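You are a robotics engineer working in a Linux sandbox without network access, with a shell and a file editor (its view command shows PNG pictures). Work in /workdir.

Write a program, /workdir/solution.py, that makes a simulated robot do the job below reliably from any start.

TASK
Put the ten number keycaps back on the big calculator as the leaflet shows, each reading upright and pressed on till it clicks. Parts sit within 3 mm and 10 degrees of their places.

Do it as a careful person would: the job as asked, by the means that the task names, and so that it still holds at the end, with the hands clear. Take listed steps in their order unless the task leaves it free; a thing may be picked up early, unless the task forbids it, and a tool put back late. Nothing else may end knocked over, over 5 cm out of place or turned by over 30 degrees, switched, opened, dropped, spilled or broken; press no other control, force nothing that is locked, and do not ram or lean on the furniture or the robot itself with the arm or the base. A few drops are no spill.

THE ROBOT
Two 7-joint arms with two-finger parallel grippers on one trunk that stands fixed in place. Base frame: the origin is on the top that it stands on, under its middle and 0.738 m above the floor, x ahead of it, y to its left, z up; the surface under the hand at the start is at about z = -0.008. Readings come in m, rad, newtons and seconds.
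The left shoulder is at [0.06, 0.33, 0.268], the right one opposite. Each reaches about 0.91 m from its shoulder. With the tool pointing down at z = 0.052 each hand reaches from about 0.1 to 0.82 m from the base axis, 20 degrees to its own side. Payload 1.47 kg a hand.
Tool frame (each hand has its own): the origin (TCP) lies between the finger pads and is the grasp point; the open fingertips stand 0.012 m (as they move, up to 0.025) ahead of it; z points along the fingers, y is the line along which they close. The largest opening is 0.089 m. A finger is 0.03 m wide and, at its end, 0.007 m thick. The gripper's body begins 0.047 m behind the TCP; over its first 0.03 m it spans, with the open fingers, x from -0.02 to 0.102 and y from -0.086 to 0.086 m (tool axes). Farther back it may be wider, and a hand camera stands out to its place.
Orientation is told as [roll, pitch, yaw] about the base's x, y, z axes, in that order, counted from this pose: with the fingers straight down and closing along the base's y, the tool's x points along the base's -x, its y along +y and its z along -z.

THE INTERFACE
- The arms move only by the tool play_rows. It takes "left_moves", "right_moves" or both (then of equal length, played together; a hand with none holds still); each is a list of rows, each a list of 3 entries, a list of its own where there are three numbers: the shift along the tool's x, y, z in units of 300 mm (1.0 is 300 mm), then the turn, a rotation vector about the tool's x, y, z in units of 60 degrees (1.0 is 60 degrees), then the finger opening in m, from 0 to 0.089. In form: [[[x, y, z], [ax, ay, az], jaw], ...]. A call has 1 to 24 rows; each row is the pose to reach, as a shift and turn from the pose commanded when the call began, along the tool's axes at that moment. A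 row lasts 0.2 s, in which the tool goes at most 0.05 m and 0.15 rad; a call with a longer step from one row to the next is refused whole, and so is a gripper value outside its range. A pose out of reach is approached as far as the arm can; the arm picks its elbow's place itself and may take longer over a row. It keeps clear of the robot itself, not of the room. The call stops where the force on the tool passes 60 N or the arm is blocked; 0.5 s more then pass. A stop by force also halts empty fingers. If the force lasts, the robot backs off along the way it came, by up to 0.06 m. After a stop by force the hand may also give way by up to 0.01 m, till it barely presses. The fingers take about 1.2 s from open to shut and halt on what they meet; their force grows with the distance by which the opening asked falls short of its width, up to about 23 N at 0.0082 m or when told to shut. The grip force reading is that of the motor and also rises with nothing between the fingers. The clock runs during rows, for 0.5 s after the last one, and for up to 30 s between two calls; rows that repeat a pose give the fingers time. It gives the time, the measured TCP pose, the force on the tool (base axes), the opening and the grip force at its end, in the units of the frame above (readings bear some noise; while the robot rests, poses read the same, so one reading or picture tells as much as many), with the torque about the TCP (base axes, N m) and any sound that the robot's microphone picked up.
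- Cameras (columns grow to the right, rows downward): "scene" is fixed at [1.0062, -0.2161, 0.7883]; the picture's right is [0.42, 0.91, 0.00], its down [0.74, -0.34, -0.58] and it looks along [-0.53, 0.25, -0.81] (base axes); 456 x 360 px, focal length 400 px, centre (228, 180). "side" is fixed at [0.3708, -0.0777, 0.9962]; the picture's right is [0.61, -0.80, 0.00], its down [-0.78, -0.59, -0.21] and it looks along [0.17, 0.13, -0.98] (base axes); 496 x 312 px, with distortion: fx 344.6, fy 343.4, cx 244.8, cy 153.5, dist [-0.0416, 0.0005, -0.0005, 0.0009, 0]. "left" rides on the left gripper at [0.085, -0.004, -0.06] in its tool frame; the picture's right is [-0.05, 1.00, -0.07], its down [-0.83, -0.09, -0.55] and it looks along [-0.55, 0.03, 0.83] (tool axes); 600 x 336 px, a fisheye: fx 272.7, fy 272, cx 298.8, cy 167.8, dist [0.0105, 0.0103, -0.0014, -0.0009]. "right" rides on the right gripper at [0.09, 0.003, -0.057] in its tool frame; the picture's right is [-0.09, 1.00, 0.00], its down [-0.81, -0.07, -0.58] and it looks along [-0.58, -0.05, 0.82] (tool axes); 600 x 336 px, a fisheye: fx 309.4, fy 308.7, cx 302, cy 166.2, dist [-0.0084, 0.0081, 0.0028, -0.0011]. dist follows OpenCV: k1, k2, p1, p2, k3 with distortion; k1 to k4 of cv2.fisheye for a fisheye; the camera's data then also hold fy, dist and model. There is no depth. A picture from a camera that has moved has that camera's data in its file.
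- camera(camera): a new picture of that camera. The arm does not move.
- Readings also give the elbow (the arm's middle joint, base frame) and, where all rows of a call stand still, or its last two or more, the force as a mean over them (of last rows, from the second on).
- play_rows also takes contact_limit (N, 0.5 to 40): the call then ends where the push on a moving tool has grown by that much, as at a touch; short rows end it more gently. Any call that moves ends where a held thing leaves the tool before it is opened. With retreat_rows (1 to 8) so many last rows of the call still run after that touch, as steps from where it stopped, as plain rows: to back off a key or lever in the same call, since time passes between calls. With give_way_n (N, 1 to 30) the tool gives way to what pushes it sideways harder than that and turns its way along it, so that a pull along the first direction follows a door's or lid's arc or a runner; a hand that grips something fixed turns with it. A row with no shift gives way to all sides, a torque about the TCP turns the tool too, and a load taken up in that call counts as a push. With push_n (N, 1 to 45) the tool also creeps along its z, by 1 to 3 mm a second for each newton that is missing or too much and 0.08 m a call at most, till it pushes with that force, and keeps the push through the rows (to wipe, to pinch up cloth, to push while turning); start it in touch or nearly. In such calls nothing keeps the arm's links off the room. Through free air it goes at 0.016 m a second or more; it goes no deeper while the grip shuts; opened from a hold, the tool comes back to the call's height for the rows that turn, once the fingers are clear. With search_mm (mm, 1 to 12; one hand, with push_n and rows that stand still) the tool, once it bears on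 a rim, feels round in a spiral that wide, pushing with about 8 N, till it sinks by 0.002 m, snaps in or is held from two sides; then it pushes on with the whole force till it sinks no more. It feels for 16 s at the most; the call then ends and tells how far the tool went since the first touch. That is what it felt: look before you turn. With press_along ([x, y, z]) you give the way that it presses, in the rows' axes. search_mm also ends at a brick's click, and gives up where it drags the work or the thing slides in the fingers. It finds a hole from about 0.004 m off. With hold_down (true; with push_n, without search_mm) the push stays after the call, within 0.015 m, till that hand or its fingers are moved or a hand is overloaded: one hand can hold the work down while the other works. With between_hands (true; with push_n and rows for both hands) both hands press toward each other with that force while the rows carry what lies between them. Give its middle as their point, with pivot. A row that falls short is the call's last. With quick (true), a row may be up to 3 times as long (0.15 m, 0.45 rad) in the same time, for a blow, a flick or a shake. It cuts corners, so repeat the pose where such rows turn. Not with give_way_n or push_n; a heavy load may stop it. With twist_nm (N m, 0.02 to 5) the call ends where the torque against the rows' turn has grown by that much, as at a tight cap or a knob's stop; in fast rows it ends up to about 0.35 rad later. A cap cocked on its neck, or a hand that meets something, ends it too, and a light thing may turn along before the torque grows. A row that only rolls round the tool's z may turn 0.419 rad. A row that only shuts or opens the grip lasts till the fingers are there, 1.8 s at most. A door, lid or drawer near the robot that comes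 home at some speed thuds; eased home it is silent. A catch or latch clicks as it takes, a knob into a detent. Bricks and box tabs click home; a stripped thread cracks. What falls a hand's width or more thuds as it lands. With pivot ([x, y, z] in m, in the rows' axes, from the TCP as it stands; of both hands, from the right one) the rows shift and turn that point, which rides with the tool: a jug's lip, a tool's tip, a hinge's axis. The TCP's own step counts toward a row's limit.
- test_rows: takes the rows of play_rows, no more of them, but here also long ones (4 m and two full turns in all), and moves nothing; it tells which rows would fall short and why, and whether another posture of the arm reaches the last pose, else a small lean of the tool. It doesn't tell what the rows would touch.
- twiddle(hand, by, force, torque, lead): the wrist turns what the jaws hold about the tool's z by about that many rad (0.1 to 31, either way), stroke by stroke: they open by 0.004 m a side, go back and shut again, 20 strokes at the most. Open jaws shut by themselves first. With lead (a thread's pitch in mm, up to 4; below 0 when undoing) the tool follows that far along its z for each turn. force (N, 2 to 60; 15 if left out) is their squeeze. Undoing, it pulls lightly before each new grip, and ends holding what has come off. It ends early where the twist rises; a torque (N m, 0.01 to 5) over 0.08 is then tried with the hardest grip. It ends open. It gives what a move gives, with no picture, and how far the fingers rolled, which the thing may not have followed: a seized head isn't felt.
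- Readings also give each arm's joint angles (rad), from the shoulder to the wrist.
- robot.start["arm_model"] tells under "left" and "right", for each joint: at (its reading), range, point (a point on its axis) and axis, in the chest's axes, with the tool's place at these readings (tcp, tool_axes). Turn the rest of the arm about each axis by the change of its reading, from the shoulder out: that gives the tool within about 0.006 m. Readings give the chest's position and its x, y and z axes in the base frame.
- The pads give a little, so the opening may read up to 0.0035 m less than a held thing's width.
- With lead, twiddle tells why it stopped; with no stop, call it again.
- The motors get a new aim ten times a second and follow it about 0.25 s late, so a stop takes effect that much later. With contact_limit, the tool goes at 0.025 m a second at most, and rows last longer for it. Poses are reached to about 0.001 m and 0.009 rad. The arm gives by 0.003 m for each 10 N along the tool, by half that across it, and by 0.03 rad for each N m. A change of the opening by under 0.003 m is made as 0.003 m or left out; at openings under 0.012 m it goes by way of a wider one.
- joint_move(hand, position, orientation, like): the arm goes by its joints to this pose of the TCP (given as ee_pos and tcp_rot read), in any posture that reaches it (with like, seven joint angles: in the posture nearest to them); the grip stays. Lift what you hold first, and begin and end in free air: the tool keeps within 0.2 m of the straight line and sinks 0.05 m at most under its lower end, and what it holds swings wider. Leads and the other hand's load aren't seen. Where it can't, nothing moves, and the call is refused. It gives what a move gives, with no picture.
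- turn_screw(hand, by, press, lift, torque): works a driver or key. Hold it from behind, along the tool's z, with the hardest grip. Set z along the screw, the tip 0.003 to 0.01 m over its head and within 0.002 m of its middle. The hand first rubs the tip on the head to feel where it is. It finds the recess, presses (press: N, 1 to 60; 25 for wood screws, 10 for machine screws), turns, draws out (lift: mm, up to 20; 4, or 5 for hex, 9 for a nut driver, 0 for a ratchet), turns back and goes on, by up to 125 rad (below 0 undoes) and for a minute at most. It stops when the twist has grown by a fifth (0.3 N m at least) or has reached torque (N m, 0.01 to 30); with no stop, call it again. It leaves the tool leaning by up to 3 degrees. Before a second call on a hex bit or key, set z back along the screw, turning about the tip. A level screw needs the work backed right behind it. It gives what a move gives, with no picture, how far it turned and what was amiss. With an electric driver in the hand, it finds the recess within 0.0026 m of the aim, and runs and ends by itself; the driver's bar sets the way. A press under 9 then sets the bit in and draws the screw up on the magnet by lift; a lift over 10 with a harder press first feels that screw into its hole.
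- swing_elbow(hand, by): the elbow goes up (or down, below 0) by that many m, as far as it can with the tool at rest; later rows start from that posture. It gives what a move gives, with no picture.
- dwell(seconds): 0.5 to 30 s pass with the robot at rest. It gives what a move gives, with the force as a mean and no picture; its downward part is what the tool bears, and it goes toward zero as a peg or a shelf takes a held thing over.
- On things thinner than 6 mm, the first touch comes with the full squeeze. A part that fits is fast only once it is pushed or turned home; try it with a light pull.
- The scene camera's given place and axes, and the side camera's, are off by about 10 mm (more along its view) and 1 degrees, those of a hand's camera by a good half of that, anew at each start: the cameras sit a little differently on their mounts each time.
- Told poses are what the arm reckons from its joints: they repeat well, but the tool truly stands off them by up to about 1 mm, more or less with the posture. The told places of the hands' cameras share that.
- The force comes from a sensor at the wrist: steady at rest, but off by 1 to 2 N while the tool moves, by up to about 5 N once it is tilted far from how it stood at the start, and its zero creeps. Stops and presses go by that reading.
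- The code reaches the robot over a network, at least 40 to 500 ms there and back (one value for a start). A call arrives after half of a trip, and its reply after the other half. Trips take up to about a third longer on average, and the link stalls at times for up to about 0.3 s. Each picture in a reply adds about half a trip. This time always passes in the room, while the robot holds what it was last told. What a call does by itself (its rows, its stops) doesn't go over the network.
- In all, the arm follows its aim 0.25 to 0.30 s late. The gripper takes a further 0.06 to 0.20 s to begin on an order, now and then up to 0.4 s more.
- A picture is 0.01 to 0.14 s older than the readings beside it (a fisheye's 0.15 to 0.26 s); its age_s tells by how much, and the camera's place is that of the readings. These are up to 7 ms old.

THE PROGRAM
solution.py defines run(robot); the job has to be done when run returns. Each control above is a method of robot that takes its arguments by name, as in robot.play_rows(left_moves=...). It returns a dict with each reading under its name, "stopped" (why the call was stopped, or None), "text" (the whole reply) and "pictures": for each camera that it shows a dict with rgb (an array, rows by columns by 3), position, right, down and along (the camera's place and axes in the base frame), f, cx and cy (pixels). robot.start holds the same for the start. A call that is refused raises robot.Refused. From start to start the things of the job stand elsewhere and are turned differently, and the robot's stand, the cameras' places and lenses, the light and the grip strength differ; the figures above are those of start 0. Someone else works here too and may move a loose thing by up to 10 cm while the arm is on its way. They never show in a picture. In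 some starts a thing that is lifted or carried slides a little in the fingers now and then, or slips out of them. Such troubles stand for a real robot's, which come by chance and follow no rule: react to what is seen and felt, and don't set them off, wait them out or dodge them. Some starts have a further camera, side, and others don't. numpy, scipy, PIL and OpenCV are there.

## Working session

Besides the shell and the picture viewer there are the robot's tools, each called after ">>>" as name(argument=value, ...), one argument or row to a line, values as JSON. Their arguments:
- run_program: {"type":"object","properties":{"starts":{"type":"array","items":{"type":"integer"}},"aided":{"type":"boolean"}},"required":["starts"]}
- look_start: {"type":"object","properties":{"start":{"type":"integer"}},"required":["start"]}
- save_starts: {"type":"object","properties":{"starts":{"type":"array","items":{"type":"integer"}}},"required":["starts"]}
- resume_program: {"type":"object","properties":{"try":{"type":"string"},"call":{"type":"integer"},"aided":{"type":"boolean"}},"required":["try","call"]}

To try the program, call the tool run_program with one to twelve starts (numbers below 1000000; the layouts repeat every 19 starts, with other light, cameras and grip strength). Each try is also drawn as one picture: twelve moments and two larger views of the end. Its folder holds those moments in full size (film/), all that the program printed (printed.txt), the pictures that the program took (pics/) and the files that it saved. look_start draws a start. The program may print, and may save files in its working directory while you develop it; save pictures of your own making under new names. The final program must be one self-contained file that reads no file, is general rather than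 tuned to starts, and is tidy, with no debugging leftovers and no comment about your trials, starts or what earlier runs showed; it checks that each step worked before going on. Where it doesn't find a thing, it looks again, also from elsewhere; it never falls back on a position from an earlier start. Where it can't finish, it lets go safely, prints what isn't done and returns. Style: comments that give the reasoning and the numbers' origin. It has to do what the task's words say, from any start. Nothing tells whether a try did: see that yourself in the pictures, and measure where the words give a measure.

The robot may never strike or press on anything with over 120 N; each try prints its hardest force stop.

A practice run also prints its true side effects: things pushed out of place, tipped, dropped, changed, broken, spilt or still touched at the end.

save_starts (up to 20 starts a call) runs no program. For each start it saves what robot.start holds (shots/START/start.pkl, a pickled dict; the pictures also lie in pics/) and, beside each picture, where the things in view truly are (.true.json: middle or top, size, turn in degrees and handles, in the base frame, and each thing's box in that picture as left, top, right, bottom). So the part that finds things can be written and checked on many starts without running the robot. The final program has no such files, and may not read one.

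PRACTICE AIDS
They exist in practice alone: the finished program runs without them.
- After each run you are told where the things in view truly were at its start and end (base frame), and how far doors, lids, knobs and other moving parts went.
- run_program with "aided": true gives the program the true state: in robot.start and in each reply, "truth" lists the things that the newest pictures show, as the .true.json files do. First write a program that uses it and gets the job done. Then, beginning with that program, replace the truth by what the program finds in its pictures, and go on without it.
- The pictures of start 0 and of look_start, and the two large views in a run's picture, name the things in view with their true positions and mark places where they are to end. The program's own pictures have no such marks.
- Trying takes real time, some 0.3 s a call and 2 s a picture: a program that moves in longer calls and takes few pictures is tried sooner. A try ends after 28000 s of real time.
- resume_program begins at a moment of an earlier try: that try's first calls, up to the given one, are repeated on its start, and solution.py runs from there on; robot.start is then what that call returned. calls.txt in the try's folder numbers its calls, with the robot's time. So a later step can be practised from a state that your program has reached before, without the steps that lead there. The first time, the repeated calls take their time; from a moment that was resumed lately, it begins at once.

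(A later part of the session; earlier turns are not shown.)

>>> run_program(
  starts=[35,37,6,43,39,40,41,42,44,48,49,51],
  aided=true,
)

```text
start 35: the program ran to its end; ended at 1026 s after 709 calls; force stops 0; side effects: none; picture: runs/024_start35/film.png
truly, at the start (base frame, m): big desk calculator middle [0.301, 0.047, 0.023], turned -87.0 degrees; number keycap middle [0.214, 0.242, 0.005], turned -163.0 degrees; number keycap middle [0.212, 0.295, 0.005], turned 79.0 degrees; number keycap middle [0.355, 0.244, 0.005], turned -42.0 degrees; number keycap middle [0.421, 0.238, 0.001], turned -163.0 degrees; number keycap middle [0.225, 0.427, 0.005], turned -151.0 degrees; number keycap middle [0.234, -0.115, 0.005], turned -111.0 degrees; number keycap middle [0.206, -0.148, 0.005], turned 56.0 degrees; number keycap middle [0.317, -0.081, 0.005], turned -1.0 degrees; number keycap middle [0.298, -0.147, 0.005], turned -158.0 degrees; number keycap middle [0.25, -0.252, 0.005], turned 16.0 degrees; calculator leaflet middle [0.556, -0.019, 0.128], turned -81.0 degrees; blue keycap tray middle [0.279, 0.326, 0.001], turned -86.0 degrees; brown keycap tray middle [0.296, -0.183, 0.001], turned -89.0 degrees
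truly, at the end (base frame, m): big desk calculator middle [0.301, 0.047, 0.023], turned -87.0 degrees; number keycap middle [0.276, 0.073, 0.021], turned -88.0 degrees; number keycap middle [0.306, 0.02, 0.021], turned -87.0 degrees; number keycap middle [0.249, 0.072, 0.021], turned -88.0 degrees; number keycap middle [0.279, 0.018, 0.021], turned -86.0 degrees; number keycap middle [0.223, 0.07, 0.021], turned -87.0 degrees; number keycap middle [0.302, 0.075, 0.021], turned -87.0 degrees; number keycap middle [0.251, 0.044, 0.021], turned -87.0 degrees; number keycap middle [0.277, 0.046, 0.021], turned -85.0 degrees; number keycap middle [0.304, 0.047, 0.021], turned -86.0 degrees; number keycap middle [0.253, 0.017, 0.021], turned -88.0 degrees
All ten keycaps are on.
filled [9, 8, 7, 6, 5, 4, 3, 2, 1, 0] real 1008 pics 110 fails {'put_on_stem': 2, 'shows_on_stem': 4} laid 6

start 37: the program ran to its end; ended at 848 s after 598 calls; force stops 0; side effects: none; picture: runs/024_start37/film.png
truly, at the start (base frame, m): big desk calculator middle [0.312, -0.094, 0.027], turned -82.0 degrees; number keycap middle [0.339, 0.143, 0.009], turned -28.0 degrees; number keycap middle [0.252, 0.096, 0.009], turned 94.0 degrees; number keycap middle [0.283, 0.222, 0.009], turned 17.0 degrees; number keycap middle [0.203, 0.175, 0.009], turned -39.0 degrees; number keycap middle [0.257, 0.319, 0.005], turned -149.0 degrees; number keycap middle [0.313, -0.261, 0.009], turned 32.0 degrees; number keycap middle [0.291, -0.34, 0.009], turned 4.0 degrees; number keycap middle [0.405, -0.208, 0.009], turned -73.0 degrees; number keycap middle [0.441, -0.33, 0.009], turned 73.0 degrees; number keycap middle [0.35, -0.392, 0.009], turned -145.0 degrees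; calculator leaflet middle [0.538, 0.067, 0.131], turned -72.0 degrees; brown keycap tray middle [0.384, -0.328, 0.004], turned -72.0 degrees; blue keycap tray middle [0.254, 0.171, 0.004], turned 16.0 degrees
truly, at the end (base frame, m): big desk calculator middle [0.312, -0.094, 0.027], turned -82.0 degrees; number keycap middle [0.284, -0.069, 0.026], turned -83.0 degrees; number keycap middle [0.319, -0.121, 0.026], turned -83.0 degrees; number keycap middle [0.258, -0.073, 0.026], turned -83.0 degrees; number keycap middle [0.292, -0.125, 0.026], turned -81.0 degrees; number keycap middle [0.231, -0.076, 0.026], turned -82.0 degrees; number keycap middle [0.311, -0.065, 0.026], turned -82.0 degrees; number keycap middle [0.261, -0.1, 0.026], turned -82.0 degrees; number keycap middle [0.288, -0.097, 0.026], turned -82.0 degrees; number keycap middle [0.315, -0.093, 0.026], turned -82.0 degrees; number keycap middle [0.265, -0.128, 0.026], turned -82.0 degrees
All ten keycaps are on.
filled [9, 8, 7, 6, 5, 4, 3, 2, 1, 0] real 894 pics 95 fails {'find_leaflet': 1, 'transfer': 1, 'shows_on_stem': 9} laid 3

start 6: the program ran to its end; ended at 1021 s after 648 calls; force stops 0; side effects: none; picture: runs/024_start6/film.png
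truly, at the start (base frame, m): big desk calculator middle [0.337, 0.086, 0.026], turned -103.0 degrees; number keycap middle [0.32, 0.291, 0.007], turned 34.0 degrees; number keycap middle [0.342, 0.416, 0.007], turned -143.0 degrees; number keycap middle [0.466, 0.231, 0.007], turned 75.0 degrees; number keycap middle [0.409, 0.357, 0.007], turned -130.0 degrees; number keycap middle [0.388, 0.43, 0.007], turned 25.0 degrees; number keycap middle [0.239, -0.073, 0.007], turned -150.0 degrees; number keycap middle [0.207, -0.201, 0.007], turned 4.0 degrees; number keycap middle [0.368, -0.09, 0.007], turned -72.0 degrees; number keycap middle [0.318, -0.217, 0.007], turned -76.0 degrees; number keycap middle [0.237, -0.255, 0.007], turned 162.0 degrees; blue keycap tray middle [0.411, 0.362, 0.003], turned -101.0 degrees; calculator leaflet middle [0.622, 0.04, 0.129], turned -102.0 degrees; brown keycap tray middle [0.281, -0.178, 0.003], turned -98.0 degrees
truly, at the end (base frame, m): big desk calculator middle [0.337, 0.086, 0.026], turned -103.0 degrees; number keycap middle [0.319, 0.12, 0.025], turned -104.0 degrees; number keycap middle [0.334, 0.056, 0.025], turned -103.0 degrees; number keycap middle [0.291, 0.127, 0.025], turned -104.0 degrees; number keycap middle [0.306, 0.063, 0.025], turned -103.0 degrees; number keycap middle [0.263, 0.133, 0.025], turned -104.0 degrees; number keycap middle [0.347, 0.114, 0.025], turned -104.0 degrees; number keycap middle [0.284, 0.098, 0.025], turned -104.0 degrees; number keycap middle [0.312, 0.091, 0.025], turned -104.0 degrees; number keycap middle [0.34, 0.085, 0.025], turned -103.0 degrees; number keycap middle [0.278, 0.069, 0.025], turned -102.0 degrees
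All ten keycaps are on.
filled [9, 8, 7, 6, 5, 4, 3, 2, 1, 0] real 1001 pics 106 fails {'find_leaflet': 1, 'pick': 1, 'shows_on_stem': 5, 'press': 1} laid 1

start 43: the program ran to its end; ended at 1326 s after 773 calls; force stops 0; side effects: none; picture: runs/024_start43/film.png
truly, at the start (base frame, m): big desk calculator middle [0.28, 0.164, 0.019], turned -84.0 degrees; number keycap middle [0.224, 0.328, 0.001], turned -152.0 degrees; number keycap middle [0.209, 0.393, 0.001], turned -48.0 degrees; number keycap middle [0.386, 0.357, 0.001], turned 101.0 degrees; number keycap middle [0.321, 0.426, 0.001], turned -59.0 degrees; number keycap middle [0.208, 0.521, 0.001], turned -84.0 degrees; number keycap middle [0.23, -0.028, 0.001], turned 31.0 degrees; number keycap middle [0.11, -0.112, -0.003], turned -133.0 degrees; number keycap middle [0.356, -0.072, 0.001], turned -127.0 degrees; number keycap middle [0.362, -0.135, 0.001], turned -98.0 degrees; number keycap middle [0.267, -0.184, 0.001], turned -57.0 degrees; calculator leaflet middle [0.55, 0.219, 0.123], turned -93.0 degrees; brown keycap tray middle [0.295, -0.099, -0.003], turned -86.0 degrees; blue keycap tray middle [0.27, 0.432, -0.003], turned -81.0 degrees
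truly, at the end (base frame, m): big desk calculator middle [0.28, 0.163, 0.019], turned -84.0 degrees; number keycap middle [0.253, 0.189, 0.017], turned -84.0 degrees; number keycap middle [0.286, 0.136, 0.017], turned -83.0 degrees; number keycap middle [0.227, 0.186, 0.017], turned -83.0 degrees; number keycap middle [0.26, 0.133, 0.017], turned -84.0 degrees; number keycap middle [0.2, 0.183, 0.017], turned -84.0 degrees; number keycap middle [0.28, 0.192, 0.017], turned -84.0 degrees; number keycap middle [0.23, 0.158, 0.017], turned -84.0 degrees; number keycap middle [0.257, 0.161, 0.017], turned -84.0 degrees; number keycap middle [0.283, 0.164, 0.017], turned -86.0 degrees; number keycap middle [0.233, 0.13, 0.017], turned -84.0 degrees
All ten keycaps are on.
filled [9, 8, 7, 6, 5, 4, 3, 2, 1, 0] real 1185 pics 117 fails {'find_leaflet': 1, 'pick': 2, 'find_held': 2, 'put_on_stem': 3, 'stop:stopped in row 5 (left hand): the held thing left ': 1, 'carry': 1, 'reach': 4, 'press': 1} laid 4

start 39: the program ran to its end; ended at 859 s after 593 calls; force stops 0; side effects: none; picture: runs/024_start39/film.png
truly, at the start (base frame, m): big desk calculator middle [0.339, 0.096, 0.026], turned -98.0 degrees; number keycap middle [0.302, 0.284, 0.008], turned 176.0 degrees; number keycap middle [0.297, 0.337, 0.008], turned -35.0 degrees; number keycap middle [0.402, 0.252, 0.008], turned 2.0 degrees; number keycap middle [0.349, 0.328, 0.008], turned -66.0 degrees; number keycap middle [0.333, 0.456, 0.008], turned -113.0 degrees; number keycap middle [0.231, -0.088, 0.008], turned -91.0 degrees; number keycap middle [0.207, -0.172, 0.008], turned 52.0 degrees; number keycap middle [0.332, -0.07, 0.008], turned -43.0 degrees; number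 keycap middle [0.272, -0.108, 0.008], turned 105.0 degrees; number keycap middle [0.24, -0.24, 0.008], turned 67.0 degrees; brown keycap tray middle [0.292, -0.157, 0.003], turned -97.0 degrees; blue keycap tray middle [0.37, 0.345, 0.003], turned -95.0 degrees; calculator leaflet middle [0.597, 0.082, 0.129], turned -102.0 degrees
truly, at the end (base frame, m): big desk calculator middle [0.275, 0.106, 0.026], turned -102.0 degrees; number keycap middle [0.256, 0.14, 0.025], turned -101.0 degrees; number keycap middle [0.272, 0.076, 0.025], turned -101.0 degrees; number keycap middle [0.229, 0.146, 0.025], turned -103.0 degrees; number keycap middle [0.244, 0.082, 0.025], turned -100.0 degrees; number keycap middle [0.201, 0.151, 0.025], turned -101.0 degrees; number keycap middle [0.284, 0.134, 0.025], turned -101.0 degrees; number keycap middle [0.223, 0.117, 0.025], turned -101.0 degrees; number keycap middle [0.25, 0.111, 0.025], turned -102.0 degrees; number keycap middle [0.278, 0.105, 0.025], turned -101.0 degrees; number keycap middle [0.217, 0.088, 0.025], turned -101.0 degrees
All ten keycaps are on.
filled [9, 8, 7, 6, 5, 4, 3, 2, 1, 0] real 856 pics 91 fails {'feel_height': 1, 'find_leaflet': 1, 'reach': 1, 'pick': 1, 'shows_on_stem': 1} laid 0

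start 40: the program ran to its end; ended at 1241 s after 678 calls; force stops 0; side effects: none; picture: runs/024_start40/film.png
truly, at the start (base frame, m): big desk calculator middle [0.314, 0.022, 0.026], turned -95.0 degrees; number keycap middle [0.228, 0.187, 0.009], turned 136.0 degrees; number keycap middle [0.266, 0.274, 0.009], turned -33.0 degrees; number keycap middle [0.398, 0.171, 0.009], turned -86.0 degrees; number keycap middle [0.309, 0.312, 0.009], turned 118.0 degrees; number keycap middle [0.343, 0.347, 0.009], turned 87.0 degrees; number keycap middle [0.223, -0.158, 0.009], turned 104.0 degrees; number keycap middle [0.187, -0.228, 0.009], turned 120.0 degrees; number keycap middle [0.303, -0.185, 0.009], turned 9.0 degrees; number keycap middle [0.351, -0.231, 0.009], turned 131.0 degrees; number keycap middle [0.24, -0.32, 0.009], turned 12.0 degrees; calculator leaflet middle [0.573, -0.048, 0.13], turned -91.0 degrees; brown keycap tray middle [0.273, -0.227, 0.004], turned -99.0 degrees; blue keycap tray middle [0.345, 0.286, 0.004], turned -103.0 degrees
truly, at the end (base frame, m): big desk calculator middle [0.314, 0.021, 0.026], turned -94.0 degrees; number keycap middle [0.292, 0.051, 0.025], turned -93.0 degrees; number keycap middle [0.315, -0.007, 0.025], turned -95.0 degrees; number keycap middle [0.265, 0.053, 0.025], turned -94.0 degrees; number keycap middle [0.288, -0.005, 0.025], turned -94.0 degrees; number keycap middle [0.238, 0.055, 0.025], turned -94.0 degrees; number keycap middle [0.319, 0.049, 0.025], turned -95.0 degrees; number keycap middle [0.263, 0.025, 0.025], turned -93.0 degrees; number keycap middle [0.29, 0.023, 0.025], turned -95.0 degrees; number keycap middle [0.317, 0.021, 0.025], turned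 -95.0 degrees; number keycap middle [0.261, -0.003, 0.025], turned -95.0 degrees
All ten keycaps are on.
filled [9, 8, 7, 6, 5, 4, 3, 2, 1, 0] real 1144 pics 103 fails {'find_leaflet': 1, 'inspect_spot': 1, 'shows_on_stem': 1} laid 3

start 41: the program ran to its end; ended at 877 s after 592 calls; force stops 0; side effects: none; picture: runs/024_start41/film.png
truly, at the start (base frame, m): big desk calculator middle [0.335, 0.022, 0.019], turned -81.0 degrees; number keycap middle [0.204, 0.201, 0.001], turned -63.0 degrees; number keycap middle [0.192, 0.251, 0.001], turned 54.0 degrees; number keycap middle [0.344, 0.22, 0.001], turned 101.0 degrees; number keycap middle [0.322, 0.316, 0.001], turned -22.0 degrees; number keycap middle [0.222, 0.375, 0.001], turned -99.0 degrees; number keycap middle [0.285, -0.179, 0.001], turned 118.0 degrees; number keycap middle [0.279, -0.232, 0.001], turned 22.0 degrees; number keycap middle [0.417, -0.173, 0.001], turned -17.0 degrees; number keycap middle [0.362, -0.232, 0.001], turned -49.0 degrees; number keycap middle [0.367, -0.326, 0.001], turned -28.0 degrees; calculator leaflet middle [0.581, -0.007, 0.123], turned -74.0 degrees; brown keycap tray middle [0.356, -0.232, -0.004], turned -74.0 degrees; blue keycap tray middle [0.268, 0.277, -0.004], turned -81.0 degrees
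truly, at the end (base frame, m): big desk calculator middle [0.335, 0.022, 0.019], turned -81.0 degrees; number keycap middle [0.307, 0.047, 0.018], turned -81.0 degrees; number keycap middle [0.343, -0.006, 0.018], turned -82.0 degrees; number keycap middle [0.279, 0.042, 0.018], turned -81.0 degrees; number keycap middle [0.315, -0.01, 0.018], turned -82.0 degrees; number keycap middle [0.252, 0.038, 0.018], turned -82.0 degrees; number keycap middle [0.334, 0.051, 0.018], turned -82.0 degrees; number keycap middle [0.284, 0.014, 0.018], turned -81.0 degrees; number keycap middle [0.311, 0.018, 0.018], turned -81.0 degrees; number keycap middle [0.338, 0.023, 0.018], turned -80.0 degrees; number keycap middle [0.288, -0.014, 0.018], turned -81.0 degrees
All ten keycaps are on.
filled [9, 8, 7, 6, 5, 4, 3, 2, 1, 0] real 881 pics 94 fails {'find_leaflet': 1, 'put_on_stem': 1, 'find_held': 1, 'shows_on_stem': 1} laid 3

start 42: the program ran to its end; ended at 904 s after 633 calls; force stops 0; side effects: none; picture: runs/024_start42/film.png
truly, at the start (base frame, m): big desk calculator middle [0.299, -0.075, 0.024], turned -105.0 degrees; number keycap middle [0.294, 0.145, 0.005], turned 152.0 degrees; number keycap middle [0.305, 0.223, 0.005], turned 72.0 degrees; number keycap middle [0.435, 0.063, 0.005], turned 135.0 degrees; number keycap middle [0.431, 0.208, 0.005], turned -36.0 degrees; number keycap middle [0.386, 0.279, 0.005], turned 11.0 degrees; number keycap middle [0.215, -0.261, 0.005], turned 12.0 degrees; number keycap middle [0.174, -0.399, 0.005], turned 33.0 degrees; number keycap middle [0.333, -0.26, 0.005], turned 117.0 degrees; number keycap middle [0.304, -0.329, 0.005], turned -7.0 degrees; number keycap middle [0.206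, -0.436, 0.005], turned 63.0 degrees; calculator leaflet middle [0.573, -0.201, 0.126], turned -98.0 degrees; brown keycap tray middle [0.262, -0.356, 0.0], turned -100.0 degrees; blue keycap tray middle [0.373, 0.182, 0.0], turned -110.0 degrees
truly, at the end (base frame, m): big desk calculator middle [0.299, -0.075, 0.024], turned -105.0 degrees; number keycap middle [0.282, -0.039, 0.022], turned -105.0 degrees; number keycap middle [0.294, -0.105, 0.022], turned -105.0 degrees; number keycap middle [0.254, -0.032, 0.022], turned -105.0 degrees; number keycap middle [0.266, -0.098, 0.022], turned -105.0 degrees; number keycap middle [0.226, -0.024, 0.022], turned -106.0 degrees; number keycap middle [0.31, -0.047, 0.022], turned -105.0 degrees; number keycap middle [0.246, -0.061, 0.022], turned -105.0 degrees; number keycap middle [0.274, -0.069, 0.022], turned -105.0 degrees; number keycap middle [0.302, -0.076, 0.022], turned -105.0 degrees; number keycap middle [0.238, -0.09, 0.022], turned -105.0 degrees
All ten keycaps are on.
filled [9, 8, 7, 6, 5, 4, 3, 2, 1, 0] real 939 pics 97 fails {'find_leaflet': 1, 'find_held': 2, 'shows_on_stem': 6} laid 4

start 44: the program ran to its end; ended at 890 s after 480 calls; force stops 0; side effects: none; picture: runs/024_start44/film.png
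truly, at the start (base frame, m): big desk calculator middle [0.337, 0.086, 0.026], turned -103.0 degrees; number keycap middle [0.32, 0.291, 0.007], turned 34.0 degrees; number keycap middle [0.342, 0.416, 0.007], turned -143.0 degrees; number keycap middle [0.466, 0.231, 0.007], turned 75.0 degrees; number keycap middle [0.409, 0.357, 0.007], turned -130.0 degrees; number keycap middle [0.388, 0.43, 0.007], turned 25.0 degrees; number keycap middle [0.239, -0.073, 0.007], turned -150.0 degrees; number keycap middle [0.207, -0.201, 0.007], turned 4.0 degrees; number keycap middle [0.368, -0.09, 0.007], turned -72.0 degrees; number keycap middle [0.318, -0.217, 0.007], turned -76.0 degrees; number keycap middle [0.237, -0.255, 0.007], turned 162.0 degrees; calculator leaflet middle [0.622, 0.04, 0.129], turned -102.0 degrees; brown keycap tray middle [0.281, -0.178, 0.003], turned -98.0 degrees; blue keycap tray middle [0.411, 0.362, 0.003], turned -101.0 degrees
truly, at the end (base frame, m): big desk calculator middle [0.337, 0.086, 0.026], turned -103.0 degrees; number keycap middle [0.319, 0.12, 0.025], turned -104.0 degrees; number keycap middle [0.334, 0.056, 0.025], turned -104.0 degrees; number keycap middle [0.291, 0.127, 0.025], turned -104.0 degrees; number keycap middle [0.306, 0.063, 0.025], turned -103.0 degrees; number keycap middle [0.263, 0.133, 0.025], turned -103.0 degrees; number keycap middle [0.347, 0.114, 0.025], turned -103.0 degrees; number keycap middle [0.284, 0.098, 0.025], turned -103.0 degrees; number keycap middle [0.312, 0.092, 0.025], turned -104.0 degrees; number keycap middle [0.34, 0.085, 0.025], turned -102.0 degrees; number keycap middle [0.278, 0.069, 0.025], turned -103.0 degrees
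All ten keycaps are on.
filled [9, 8, 7, 6, 5, 4, 3, 2, 1, 0] real 864 pics 80 fails {'find_leaflet': 1, 'shows_on_stem': 1} laid 0

start 48: the program ran to its end; ended at 1180 s after 677 calls; force stops 2, the hardest at 69 N; side effects: none; picture: runs/024_start48/film.png
truly, at the start (base frame, m): big desk calculator middle [0.327, 0.01, 0.028], turned -73.0 degrees; number keycap middle [0.226, 0.2, 0.009], turned 99.0 degrees; number keycap middle [0.223, 0.26, 0.009], turned -54.0 degrees; number keycap middle [0.31, 0.176, 0.009], turned -81.0 degrees; number keycap middle [0.258, 0.313, 0.009], turned 117.0 degrees; number keycap middle [0.233, 0.387, 0.009], turned -111.0 degrees; number keycap middle [0.292, -0.174, 0.009], turned -96.0 degrees; number keycap middle [0.29, -0.336, 0.009], turned -160.0 degrees; number keycap middle [0.421, -0.141, 0.009], turned -5.0 degrees; number keycap middle [0.375, -0.212, 0.009], turned 108.0 degrees; number keycap middle [0.369, -0.308, 0.009], turned -173.0 degrees; calculator leaflet middle [0.591, 0.032, 0.13], turned -90.0 degrees; blue keycap tray middle [0.294, 0.282, 0.004], turned -85.0 degrees; brown keycap tray middle [0.366, -0.242, 0.004], turned -73.0 degrees
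truly, at the end (base frame, m): big desk calculator middle [0.327, 0.01, 0.028], turned -73.0 degrees; number keycap middle [0.294, 0.031, 0.026], turned -73.0 degrees; number keycap middle [0.339, -0.018, 0.026], turned -72.0 degrees; number keycap middle [0.266, 0.022, 0.026], turned -72.0 degrees; number keycap middle [0.311, -0.026, 0.026], turned -73.0 degrees; number keycap middle [0.239, 0.014, 0.026], turned -72.0 degrees; number keycap middle [0.321, 0.039, 0.026], turned -73.0 degrees; number keycap middle [0.275, -0.006, 0.026], turned -73.0 degrees; number keycap middle [0.303, 0.002, 0.026], turned -73.0 degrees; number keycap middle [0.33, 0.011, 0.026], turned -73.0 degrees; number keycap middle [0.284, -0.035, 0.026], turned -73.0 degrees
All ten keycaps are on.
filled [9, 8, 7, 6, 5, 4, 3, 2, 1, 0] real 1121 pics 101 fails {'find_leaflet': 1, 'inspect_spot': 2, 'stop:stopped in row 5 (left hand): the force on the too': 1, 'transfer': 2, 'stop:stopped in row 4 (left hand): the force on the too': 1, 'identify': 1, 'find_held': 1, 'put_on_stem': 1, 'shows_on_stem': 7} laid 3

start 49: the program ran to its end; ended at 844 s after 604 calls; force stops 0; side effects: none; picture: runs/024_start49/film.png
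truly, at the start (base frame, m): big desk calculator middle [0.311, 0.086, 0.025], turned -100.0 degrees; number keycap middle [0.296, 0.271, 0.006], turned 9.0 degrees; number keycap middle [0.299, 0.349, 0.006], turned 45.0 degrees; number keycap middle [0.44, 0.271, 0.006], turned -11.0 degrees; number keycap middle [0.419, 0.321, 0.006], turned -124.0 degrees; number keycap middle [0.285, 0.422, 0.006], turned -79.0 degrees; number keycap middle [0.273, -0.099, 0.006], turned 127.0 degrees; number keycap middle [0.251, -0.183, 0.006], turned 90.0 degrees; number keycap middle [0.348, -0.067, 0.006], turned 93.0 degrees; number keycap middle [0.41, -0.172, 0.006], turned -54.0 degrees; number keycap middle [0.293, -0.209, 0.006], turned -166.0 degrees; brown keycap tray middle [0.331, -0.163, 0.001], turned -83.0 degrees; blue keycap tray middle [0.344, 0.36, 0.001], turned -80.0 degrees; calculator leaflet middle [0.598, 0.106, 0.128], turned -92.0 degrees
truly, at the end (base frame, m): big desk calculator middle [0.311, 0.086, 0.025], turned -100.0 degrees; number keycap middle [0.292, 0.12, 0.024], turned -96.0 degrees; number keycap middle [0.31, 0.057, 0.024], turned -100.0 degrees; number keycap middle [0.263, 0.125, 0.024], turned -100.0 degrees; number keycap middle [0.281, 0.062, 0.024], turned -100.0 degrees; number keycap middle [0.235, 0.13, 0.024], turned -100.0 degrees; number keycap middle [0.32, 0.115, 0.024], turned -99.0 degrees; number keycap middle [0.258, 0.096, 0.024], turned -100.0 degrees; number keycap middle [0.286, 0.091, 0.024], turned -98.0 degrees; number keycap middle [0.315, 0.086, 0.024], turned -101.0 degrees; number keycap middle [0.253, 0.066, 0.024], turned -99.0 degrees
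All ten keycaps are on.
filled [9, 8, 7, 6, 5, 4, 3, 2, 1, 0] real 896 pics 95 fails {'find_leaflet': 1, 'put_on_stem': 1, 'pick': 1, 'shows_on_stem': 5} laid 2

start 51: the program ran to its end; ended at 1058 s after 575 calls; force stops 0; side effects: none; picture: runs/024_start51/film.png
truly, at the start (base frame, m): big desk calculator middle [0.316, -0.002, 0.029], turned -104.0 degrees; number keycap middle [0.299, 0.228, 0.01], turned -147.0 degrees; number keycap middle [0.306, 0.272, 0.01], turned 161.0 degrees; number keycap middle [0.386, 0.182, 0.01], turned 118.0 degrees; number keycap middle [0.402, 0.244, 0.01], turned 30.0 degrees; number keycap middle [0.376, 0.343, 0.01], turned 75.0 degrees; number keycap middle [0.219, -0.187, 0.01], turned -81.0 degrees; number keycap middle [0.197, -0.309, 0.01], turned -87.0 degrees; number keycap middle [0.375, -0.184, 0.01], turned 147.0 degrees; number keycap middle [0.373, -0.25, 0.01], turned 155.0 degrees; number keycap middle [0.258, -0.354, 0.01], turned -64.0 degrees; blue keycap tray middle [0.388, 0.294, 0.005], turned -99.0 degrees; calculator leaflet middle [0.607, -0.053, 0.132], turned -101.0 degrees; brown keycap tray middle [0.294, -0.275, 0.005], turned -89.0 degrees
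truly, at the end (base frame, m): big desk calculator middle [0.316, -0.002, 0.029], turned -104.0 degrees; number keycap middle [0.298, 0.033, 0.027], turned -104.0 degrees; number keycap middle [0.312, -0.031, 0.027], turned -104.0 degrees; number keycap middle [0.271, 0.04, 0.027], turned -103.0 degrees; number keycap middle [0.284, -0.024, 0.027], turned -105.0 degrees; number keycap middle [0.243, 0.047, 0.027], turned -104.0 degrees; number keycap middle [0.326, 0.026, 0.027], turned -104.0 degrees; number keycap middle [0.263, 0.011, 0.027], turned -105.0 degrees; number keycap middle [0.291, 0.004, 0.027], turned -105.0 degrees; number keycap middle [0.319, -0.003, 0.027], turned -104.0 degrees; number keycap middle [0.256, -0.017, 0.027], turned -103.0 degrees
All ten keycaps are on.
filled [9, 8, 7, 6, 5, 4, 3, 2, 1, 0] real 996 pics 91 fails {'find_held': 2, 'refused': 1, 'pick': 1, 'shows_on_stem': 6} laid 1
```

```bash
cd /workdir && ls && wc -l src/*.py && ls runs | tail -30 && grep -n STOPPED runs/024_start48/trace.txt
```

```text
all.py
base.py
build.sh
cal.pkl
collect.py
dev.py
digits.pkl
ed.py
geo.py
ins.py
moves.py
pics
probe_noise.py
runs
sheet.py
shots
show.py
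slides.py
solution.py
src
src_v1
src_v2
start0
t1.py
t10.py
t11.py
t12.py
t13.py
t14.py
t15.py
t16.py
t17.py
t18.py
t19.py
t2.py
t20.py
t21.py
t3.py
t4.py
t5.py
t6.py
t7.py
t8.py
t9.py
tr.sh
truth.py
v
x15.npy
  272 src/a_head.py
  208 src/b_arm.py
  119 src/c_edges.py
   80 src/d_keypad.py
  140 src/e_caps.py
  198 src/f_desk.py
   98 src/g_hands.py
  195 src/h_plan.py
  461 src/i_job.py
  109 src/z_log.py
 1880 total
018_start4
018_start6
019_start24
019_start32
019_start33
019_start35
019_start36
019_start37
019_start38
019_start45
019_start46
019_start47
019_start50
019_start53
020_start24
021_start24
022_start35
023_start35
024_start35
024_start37
024_start39
024_start40
024_start41
024_start42
024_start43
024_start44
024_start48
024_start49
024_start51
024_start6
97:[ 123    224s v 26]           STOPPED stopped in row 5 (left hand): the force on the tool passed its limit at 69 N (the readings are from after the stop); the commanded pose is now the measured one
108:[ 143    268s v 29]             STOPPED stopped in row 4 (left hand): the force on the tool passed its limit at 60 N (the readings are from after the stop); the commanded pose is now the measured one
```

```bash
cd /workdir && cat src/a_head.py src/b_arm.py
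```

```text
"""Put the ten number keycaps back on the calculator.

The hand cameras map the desk and are calibrated on the calculator's own keys.  Each cap's
digit and pose come from fitting its shape to close views.  In the leaflet's order each cap is
then taken, slid onto its stem, let go, and pressed with the shut fingertips until it clicks.
Caps that lie awkwardly are first moved or turned over.  Lengths are in m, poses are 4 x 4.
"""
import itertools
from collections import Counter, namedtuple

import cv2
import numpy as np
from scipy import ndimage
from scipy.optimize import least_squares
from scipy.spatial import ConvexHull
from scipy.spatial.transform import Rotation

# The leaflet's steps, in its order: digit -> (column, row), counted from the 5 to the right
# and toward the display.
PLACES = {9: (1, 1), 8: (0, 1), 7: (-1, 1), 6: (1, 0), 5: (0, 0), 4: (-1, 0),
          3: (1, -1), 2: (0, -1), 1: (-1, -1), 0: (-1, -2)}
FIXED_KEYS = [(c, r) for c in (-2, 2) for r in (1, 0, -1, -2)] + [(0, -2), (1, -2)]

# Part sizes, measured by camera and touch, for a calculator 171 mm wide.  Calculator and caps
# share one scale factor, which is found at run time from the spacing of the stems.
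KEY_PITCH = np.array([0.02877, 0.02774])
PLATE_TOP, STEM_TOP, KEY_TOP = 0.0206, 0.0275, 0.0342       # above the table
STEM_HALF = 0.0032
# From the stem of the 5: the case, and the black plate under the keys.
BODY_X, BODY_FRONT, DISPLAY_FRONT, BODY_BACK = 0.0855, -0.0777, 0.056, 0.1283
DISPLAY_LOW, DISPLAY_HIGH = 0.024, 0.057                    # its slope's two ends
PLATE_LOW, PLATE_HIGH = np.array([-0.0767, -0.0711, 0.0205]), np.array([0.0767, 0.0434, PLATE_TOP])
CAP_HALF = np.array([0.01032, 0.0098, 0.0067])
SKIRT = 0.008               # the cap's sides are upright this far up, then they taper
SOCKET_DEPTH = 0.006        # from touching the stem to sitting loosely on it
CLICK_TRAVEL = 0.0012       # and from there to home
TRAY_RIM, TRAY_FLOOR = 0.046, 0.014                         # heights per length of the tray
RIM_HALF = 0.0025
LEAFLET_WIDTH, LEAFLET_HEIGHT, LEAFLET_SLOPE = 0.42, 0.324, np.radians(55)

POLE = np.zeros(2)                                          # the mast between the two arms
RANDOM = np.random.default_rng(0)
UP = np.array([0.0, 0.0, 1.0])
FINGERS_DOWN = np.diag([-1.0, 1.0, -1.0])                   # the tool's axes at zero angles


class Failed(Exception):
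    """A step did not work; the text says which."""


# ---------------------------------------------------------------- geometry

def turn(axis, angle):
    return Rotation.from_euler(axis, angle).as_matrix()


def pose(rotation=np.eye(3), position=(0, 0, 0)):
    T = np.eye(4)
    T[:3, :3], T[:3, 3] = rotation, position
    return T


def shifted(T, by):
    return pose(T[:3, :3], T[:3, 3] + by)


def nudged(T, step):
    """T after a shift (step[:3]) and a turn (step[3:]) in its own axes."""
    return T @ pose(Rotation.from_rotvec(step[3:]).as_matrix(), step[:3])


def difference(T, to):
    """The step for which nudged(T, step) equals `to`."""
    D = np.linalg.inv(T) @ to
    return np.r_[D[:3, 3], Rotation.from_matrix(D[:3, :3]).as_rotvec()]


def apply(T, points):
    return np.asarray(points, float) @ T[:3, :3].T + T[:3, 3]


def between(start, goal, step):
    """Poses on the straight way to the goal, at most `step` and 0.13 rad (one row) apart."""
    whole = difference(start, goal)
    n = int(max(np.linalg.norm(whole[:3]) / step, np.linalg.norm(whole[3:]) / 0.13)) + 1
    return [nudged(start, whole * k / n) for k in range(1, n + 1)]


def raised(T, height):
    return shifted(T, UP * max(0, height - T[2, 3]))


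def level(x, y, z, yaw):
    return pose(turn("z", yaw), (x, y, z))


def yaw_of(T):
    return np.arctan2(T[1, 0], T[0, 0])


def unit(v):
    return v / np.linalg.norm(v, axis=-1, keepdims=True)


def wrapped(angle):
    return (angle + np.pi) % (2 * np.pi) - np.pi


def grid(*axes):
    return np.stack(np.meshgrid(*axes, indexing="ij"), -1).reshape(-1, len(axes)).astype(float)


def in_batches(function, items):
    """function(items), worked out piecemeal so that its arrays stay small."""
    return np.concatenate([function(items[k:k + 500]) for k in range(0, len(items), 500)])


def pointing_down(yaw, pitch=0.0):
    """Tool axes with level jaws; a positive pitch raises the camera's side of the hand."""
    return turn("z", yaw) @ turn("y", pitch) @ FINGERS_DOWN


def box(frame, low, high, is_round=False):
    """An obstacle, square or a cylinder: (base-to-box transform, half sizes, is_round)."""
    low, high = np.array(low, float), np.array(high, float)
    return np.linalg.inv(frame @ pose(position=(low + high) / 2)), (high - low) / 2, is_round


def clearance(points, boxes, enough=0.06):
    """Least distance of each set of points (..., n, 3) from the boxes, negative inside."""
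    least = np.full(np.shape(points)[:-2], enough)
    flat = np.reshape(points, (-1, 3)).T
    middle, extent = (flat.max(1) + flat.min(1)) / 2, np.ptp(flat, axis=1) / 2
    for inverse, half, is_round in boxes:
        R = inverse[:3, :3]
        if (np.abs(apply(inverse, middle)) - np.abs(R) @ extent - half).max() < enough:
            x, y, z = np.abs(R @ flat + inverse[:3, 3:])
            level = np.hypot(x, y) - half[0] if is_round else np.maximum(x - half[0], y - half[1])
            outside = np.maximum(level, z - half[2]).reshape(np.shape(points)[:-1])
            least = np.minimum(least, outside.min(-1))
    return least


def placed(poses, points):
    """The points as they lie at each of the poses."""
    poses = np.asarray(poses)
    return points @ poses[:, :3, :3].transpose(0, 2, 1) + poses[:, None, :3, 3]


def tip_ahead(opening):
    """How far the fingertips stand ahead of the TCP (measured by touching the table)."""
    return np.interp(opening, [0, 0.018, 0.03, 0.04, 0.06, 0.089],
                     [0.0239, 0.025, 0.0247, 0.0238, 0.0207, 0.0119])


def finger_points(opening, side):
    """Outline of one finger in tool axes.  It is 30 mm wide and 7 mm thick at its end, and
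    steps out 8 mm above that."""
    across, inner, tip = np.linspace(-0.015, 0.015, 7), opening / 2, tip_ahead(opening)
    profile = [(0, 0), (0.0035, 0), (0.007, 0), (0.012, 0.008), (0.017, 0.02), (0, 0.06),
               (0.024, 0.06)]
    return np.array([(x, side * (inner + out), tip - up) for x in across for out, up in profile])


# The gripper's body and the camera on its boom, in tool axes, with a few mm to spare.
BODY_POINTS = np.vstack([grid([-0.024, 0.024], np.linspace(-0.08, 0.08, 7), [-0.042]),
                         grid([0.07, 0.107], [-0.02, 0, 0.02], [-0.043, -0.08]),
                         grid([-0.07, 0.045], [-0.06, 0, 0.06], [-0.095, -0.16, -0.26])])


def hand_points(opening):
    return np.vstack([finger_points(opening, 1), finger_points(opening, -1), BODY_POINTS])


# ---------------------------------------------------------------- pictures

class View:
    """A picture with its camera.  A hand's views follow that hand's calibration."""

    numbers = itertools.count()

    def __init__(self, picture, arm=None):
        self.lens, self.arm, self.number = picture, arm, next(View.numbers)
        self.rgb = np.asarray(picture["rgb"], np.float32)
        # Square roots give edges in shade their due.  The least of red, green and blue tells
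        # pale things from the coloured table and trays.
        smooth = cv2.GaussianBlur(self.rgb, (0, 0), 0.6)
        self.tones = np.sqrt(np.dstack([smooth, smooth.min(2)]) + 16)
        axes = np.array([picture["right"], picture["down"], picture["along"]]).T
        self.told = pose(Rotation.from_matrix(axes).as_matrix(), picture["position"])
        self.valid = np.ones(self.rgb.shape[:2], np.float32)
        if arm:
            self.tool = arm.tool
            for side in (1, -1):
                self.valid[self.outline(apply(self.tool, finger_points(arm.opening, side)))] = 0

    @property
    def camera(self):
        return nudged(self.told, self.arm.camera_error) if self.arm else self.told

    def project(self, points):
        camera, lens = self.camera, self.lens
        x, y, z = np.moveaxis((np.asarray(points) - camera[:3, 3]) @ camera[:3, :3], -1, 0)
        k = lens.get("dist", np.zeros(5))
        if lens.get("model") == "fisheye":
            r = np.hypot(x, y) + 1e-12
            t = np.arctan2(r, z)
            gain = t * np.polyval([k[3], k[2], k[1], k[0], 1], np.minimum(t * t, 2.0)) / r
            u, v = x * gain, y * gain
        else:
            x, y = np.clip(np.array([x, y]) / np.maximum(z, 1e-3), -1.5, 1.5)
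            r2 = x * x + y * y
            gain = np.polyval([k[4], k[1], k[0], 1], r2)
            u = x * gain + 2 * k[2] * x * y + k[3] * (r2 + 2 * x * x)
            v = y * gain + k[2] * (r2 + 2 * y * y) + 2 * k[3] * x * y
        return np.stack([lens["cx"] + lens["f"] * u,
                         lens["cy"] + lens.get("fy", lens["f"]) * v], -1)

    def outline(self, points):
        """Mask of the pixels that a convex body through these points covers."""
        mask = np.zeros(self.rgb.shape[:2], np.uint8)
        cv2.fillConvexPoly(mask, cv2.convexHull(np.int32(self.project(points).round())), 1)
        return mask > 0

    def hidden_by(self, boxes):
        """Mask of the pixels that the boxes cover.  A fisheye bends long edges, so each box
        is drawn in short pieces."""
        mask = np.zeros(self.rgb.shape[:2], bool)
        for inverse, half, _ in boxes:
            pieces = np.ceil(half / 0.03)
            piece = block(-half / pieces, half / pieces)
            for index in grid(*map(np.arange, pieces)):
                corners = apply(np.linalg.inv(inverse), piece + half * ((2 * index + 1) / pieces - 1))
                if ((corners - self.told[:3, 3]) @ self.told[:3, 2]).min() > 0.01:
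                    mask |= self.outline(corners)
        return mask

    def sample(self, points):
        """Colours at a 2-D array of points, and whether the picture shows each of them."""
        pixels = self.project(points)
        return read(self.rgb, pixels), read(self.valid, pixels, cv2.BORDER_CONSTANT) > 0.99


def read(image, pixels, border=cv2.BORDER_REPLICATE):
    return cv2.remap(image, np.float32(pixels), None, cv2.INTER_LINEAR, borderMode=border)


def plane(frame, xs, ys, z=0.0):
    """Points of a plane of the frame, indexed [y, x]."""
    x, y = np.meshgrid(xs, ys)
    return apply(frame, np.stack([x, y, np.full_like(x, z)], -1))


def steps(half, step):
    n = int(round(half / step))
    return np.arange(-n, n + 1) * step


def disc(diameter):
    return cv2.getStructuringElement(cv2.MORPH_ELLIPSE, (diameter, diameter))


def peak(scores):
    """The highest score and its (x, y) from the map's middle, to a fraction of a cell."""
    y, x = np.unravel_index(np.argmax(scores), scores.shape)
    at = np.array([x, y], float)
    if 0 < x < scores.shape[1] - 1 and 0 < y < scores.shape[0] - 1:
        for k, (a, b, c) in enumerate((scores[y, x - 1:x + 2], scores[y - 1:y + 2, x])):
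            at[k] += (c - a) / (2 * (2 * b - a - c) + 1e-9)
    return scores[y, x], at - (np.array(scores.shape[::-1]) - 1) / 2


# ---------------------------------------------------------------- arms

class Link:
    """The robot, with its newest readings and the sounds heard so far."""

    def __init__(self, robot):
        self.robot, self.readings, self.heard = robot, dict(robot.start), []

    def call(self, control, **arguments):
        reply = getattr(self.robot, control)(**arguments)
        self.readings.update(reply)
        if reply.get("heard"):
            self.heard.append(str(reply["heard"]))
        return reply


class Arm:
    """Kinematics and basic moves of one arm."""

    def __init__(self, link, side):
        self.link, self.side = link, side
        self.mirror = 1 if side == "left" else -1
        start = link.robot.start
        model = start["arm_model"][side]
        chest = pose(np.array(start["chest axes"]).T, start["chest position"])
        self.zero, self.limits = np.array(model["at"]), np.array(model["range"])
        # The elbow is straight at 0.4 rad, and the robot won't stretch it quite that far.
        self.limits[3, 0] = 0.72
        self.pivots = apply(chest, model["point"])
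        self.axes = unit(np.array(model["axis"]) @ chest[:3, :3].T)
        self.zero_tool = chest @ pose(np.array(model["tool_axes"]).T, model["tcp"])
        self.shoulder = self.pivots[0]
        self.aim, self.jaw = self.tool, self.opening        # what it was last told
        self.table = None                                   # the table's height as it feels it
        self.camera_error = np.zeros(6)
        self.mount = np.linalg.inv(self.tool) @ View(start["pictures"][side]).told
        self.parked = False

    def reading(self, name):
        return np.array(self.link.readings[f"{self.side}_{name}"], float)

    @property
    def tool(self):
        return pose(turn("xyz", self.reading("tcp_rot")) @ FINGERS_DOWN, self.reading("ee_pos"))

    @property
    def opening(self):
        return float(self.reading("grip_width"))

    @property
    def joints(self):
        return self.reading("joint angles")

    @property
    def force(self):
        return self.reading("ft_force")

    def forward(self, q):
        """Tool poses, joint points and joint axes for rows of joint angles."""
        R, t = np.tile(np.eye(3), (len(q), 1, 1)), np.zeros((len(q), 3))
        points, axes = [], []
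        for j in range(7):
            points.append(R @ self.pivots[j] + t)
            axes.append(R @ self.axes[j])
            R = R @ Rotation.from_rotvec(np.outer(q[:, j] - self.zero[j], self.axes[j])).as_matrix()
            t = points[-1] - R @ self.pivots[j]
        T = np.tile(np.eye(4), (len(q), 1, 1))
        T[:, :3, :3], T[:, :3, 3] = R, t
        return T @ self.zero_tool, np.stack(points, 1), np.stack(axes, 1)

    def solve(self, poses, q):
        """Joint angles for the poses by damped least squares from q, and each one's cost:
        infinite if it misses; high near a joint's end, stretched out, folded up, reaching
        across, or near the robot's own columns."""
        poses, q = np.asarray(poses), np.array(q, float)
        for _ in range(25):
            T, points, axes = self.forward(q)
            twist = poses[:, :3, :3] @ T[:, :3, :3].transpose(0, 2, 1)
            # A radian counts as much as 0.2 m, about the length of the hand.
            miss = np.c_[poses[:, :3, 3] - T[:, :3, 3],
                         0.2 * Rotation.from_matrix(twist).as_rotvec()]
            J = np.concatenate([np.cross(axes, T[:, None, :3, 3] - points), 0.2 * axes], 2)
            normal = J.transpose(0, 2, 1) @ J + 1e-4 * np.eye(6)
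            step = (J @ np.linalg.solve(normal, miss[..., None]))[..., 0]
            q += step / np.maximum(1, np.abs(step).max(1, keepdims=True) / 0.4)
            q[:, :6] = np.clip(q[:, :6], self.limits[:6, 0] + 0.04, self.limits[:6, 1] - 0.04)
        q[:, 6] = wrapped(q[:, 6])
        room = np.minimum(q - self.limits[:, 0], self.limits[:, 1] - q)
        cost = (4 * np.maximum(0, [0.7, 0.7, 0.7, 0.4, 0.7, 0.7, 0.7] - room) ** 2).sum(1)
        cost += np.maximum(0, 1.4 - q[:, 3]) + 10 * np.maximum(0, -self.mirror * T[:, 1, 3] - 0.05)
        cost += 25 * np.maximum(0, q[:, 3] - 3.04)
        cost += 100 * np.maximum(0, 0.03 - self.room_to_columns(T, points))
        cost[(np.linalg.norm(miss, axis=1) > 0.001) | (room[:, 6] < 0.1)] = np.inf
        return q, cost

    @staticmethod
    def limb_points(points):
        """Points along the middle of the forearm and the wrist, from the joints' points."""
        forearm = [points[:, 3] + f * (points[:, 5] - points[:, 3]) for f in np.linspace(0, 1, 7)]
        return np.stack(forearm + [points[:, 6]], 1)

    def room_on_way(self, start, goal, boxes):
        """Least gap to the boxes while all joints turn evenly from one posture to another."""
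        T, points, _ = self.forward(np.linspace(start, goal, 60))
        # Forearm and wrist are about 0.1 m thick.
        return min(clearance(placed(T, hand_points(self.opening)), boxes).min(),
                   clearance(self.limb_points(points), boxes, 0.11).min() - 0.05)

    def room_to_columns(self, T, points):
        """Rough gap between the arm and the middle pole or the two shoulder columns."""
        hand = np.concatenate([placed(T, BODY_POINTS), placed(T, np.zeros((1, 3)))], 1)[..., :2]
        limbs = self.limb_points(points)[..., :2]
        own, other = self.shoulder[:2], self.shoulder[:2] * [1, -1]

        def gap(parts, column):
            return np.linalg.norm(parts - column, axis=2).min(1)

        return np.min([gap(limbs, POLE) - 0.09, gap(limbs, other) - 0.17, gap(hand, POLE) - 0.035,
                       gap(hand, other) - 0.11, gap(hand, own) - 0.055], axis=0)

    def postures(self, poses):
        """For each pose the best posture and its cost, with the elbow upright or leaning."""
        poses = np.asarray(poses)
        out = poses[:, :3, 3] - 0.2 * poses[:, :3, 2] - self.shoulder
        facing = -self.mirror * np.arctan2(out[:, 1], out[:, 0])
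        kinds = np.array([[0, 0.2, 0, 2.0, 0, 0.9, 0], [-0.7, 0.4, 0.9, 2.0, 0, 0.9, 0],
                          [0.7, 0.4, -0.9, 2.0, 0, 0.9, 0]])
        seeds = np.tile(kinds, (len(poses), 1))
        seeds[:, 0] += np.repeat(facing, len(kinds))
        goals = np.repeat(poses, len(kinds), 0)
        T, _, axes = self.forward(seeds)
        seeds[:, 6] = np.arctan2((np.cross(T[:, :3, 0], goals[:, :3, 0]) * axes[:, 6]).sum(1),
                                 (T[:, :3, 0] * goals[:, :3, 0]).sum(1))
        q, cost = self.solve(goals, seeds)
        cost = cost.reshape(-1, len(kinds)) + [0, 0.4, 0.4]
        return q[cost.argmin(1) + np.arange(0, len(q), len(kinds))], cost.min(1)

    def jump(self, T, q):
        """Go to a pose by the joints.  False if the robot finds no way there."""
        angles = Rotation.from_matrix(T[:3, :3] @ FINGERS_DOWN).as_euler("xyz")
        try:
            self.link.call("joint_move", hand=self.side, position=T[:3, 3].tolist(),
                           orientation=angles.tolist(), like=list(map(float, q)))
        except self.link.robot.Refused:
            return False
        self.parked = False
        self.aim = T if self.is_at(T) else self.tool
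        return self.is_at(T)

    def is_at(self, T):
        off = difference(self.tool, T)
        return np.linalg.norm(off[:3]) < 0.004 and np.linalg.norm(off[3:]) < 0.04

    def play(self, poses, **options):
        """One row for each pose.  True if nothing stopped the arm."""
        moves = [difference(self.aim, T) for T in poses]
        rows = [[(m[:3] / 0.3).tolist(), (m[3:] / (np.pi / 3)).tolist(), float(self.jaw)]
                for m in moves]
        reply = self.link.call("play_rows", **{f"{self.side}_moves": rows}, **options)
        arrived = not reply["stopped"] and "out of reach" not in reply["text"]
        self.aim = poses[-1] if arrived else self.tool
        return arrived

    def follow(self, path, step=0.04, **options):
        """Move through the poses in straight rows.  True if nothing stopped the arm."""
        fine = [self.aim]
        for goal in path:
            fine += between(fine[-1], goal, step)
        # Twenty rows turn by less than half a turn, so their rotation vectors don't wrap.
        for k in range(1, len(fine), 20):
            if not self.play(fine[k:k + 20], **options):
                return False
            # Rows count from the robot's own aim, about which the readings scatter by half a
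            # millimetre.  Heeding each in part keeps track of it and averages that out.
            self.aim = nudged(self.aim, 0.4 * difference(self.aim, self.tool))
        return True

    def shift(self, by, **options):
        return self.follow([shifted(self.aim, by)], **options)

    def touch(self, by, force=3.0):
        """Creep along `by` until the push has grown by `force`.  True if it met something."""
        self.shift(by, step=0.0015, contact_limit=force)
        return "force" in str(self.link.readings["stopped"])

    def push_down(self, step, limit, rest, done):
        """Push harder step by step until done() or the force is `limit` over that at `rest`,
        then ease off.  A millimetre adds about 2.2 N.  The arm also bends sideways under load,
        which jams a cap, so the aim gives way to side forces by 0.3 mm a newton."""
        for _ in range(int(limit / 1500 / step) + 2):
            force = self.force - rest
            if done() or force[2] > limit:
                break
            down = min(step, 0.001 + (limit - force[2]) / 2200)
            if not self.play([shifted(self.aim, np.r_[0.0003 * force[:2], -down])] * 3):
                break
        self.play([pose(self.aim[:3, :3], self.tool[:3, 3] + 0.001 * UP)] * 2)

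    def set_jaw(self, opening):
        self.jaw = opening
        self.play([self.aim] * 3)

    def look(self):
        # A fisheye picture is up to 0.26 s old, so the arm has to have been still that long.
        self.link.call("dwell", seconds=0.5)
        return View(self.link.robot.camera(camera=self.side)["pictures"][self.side], self)
```

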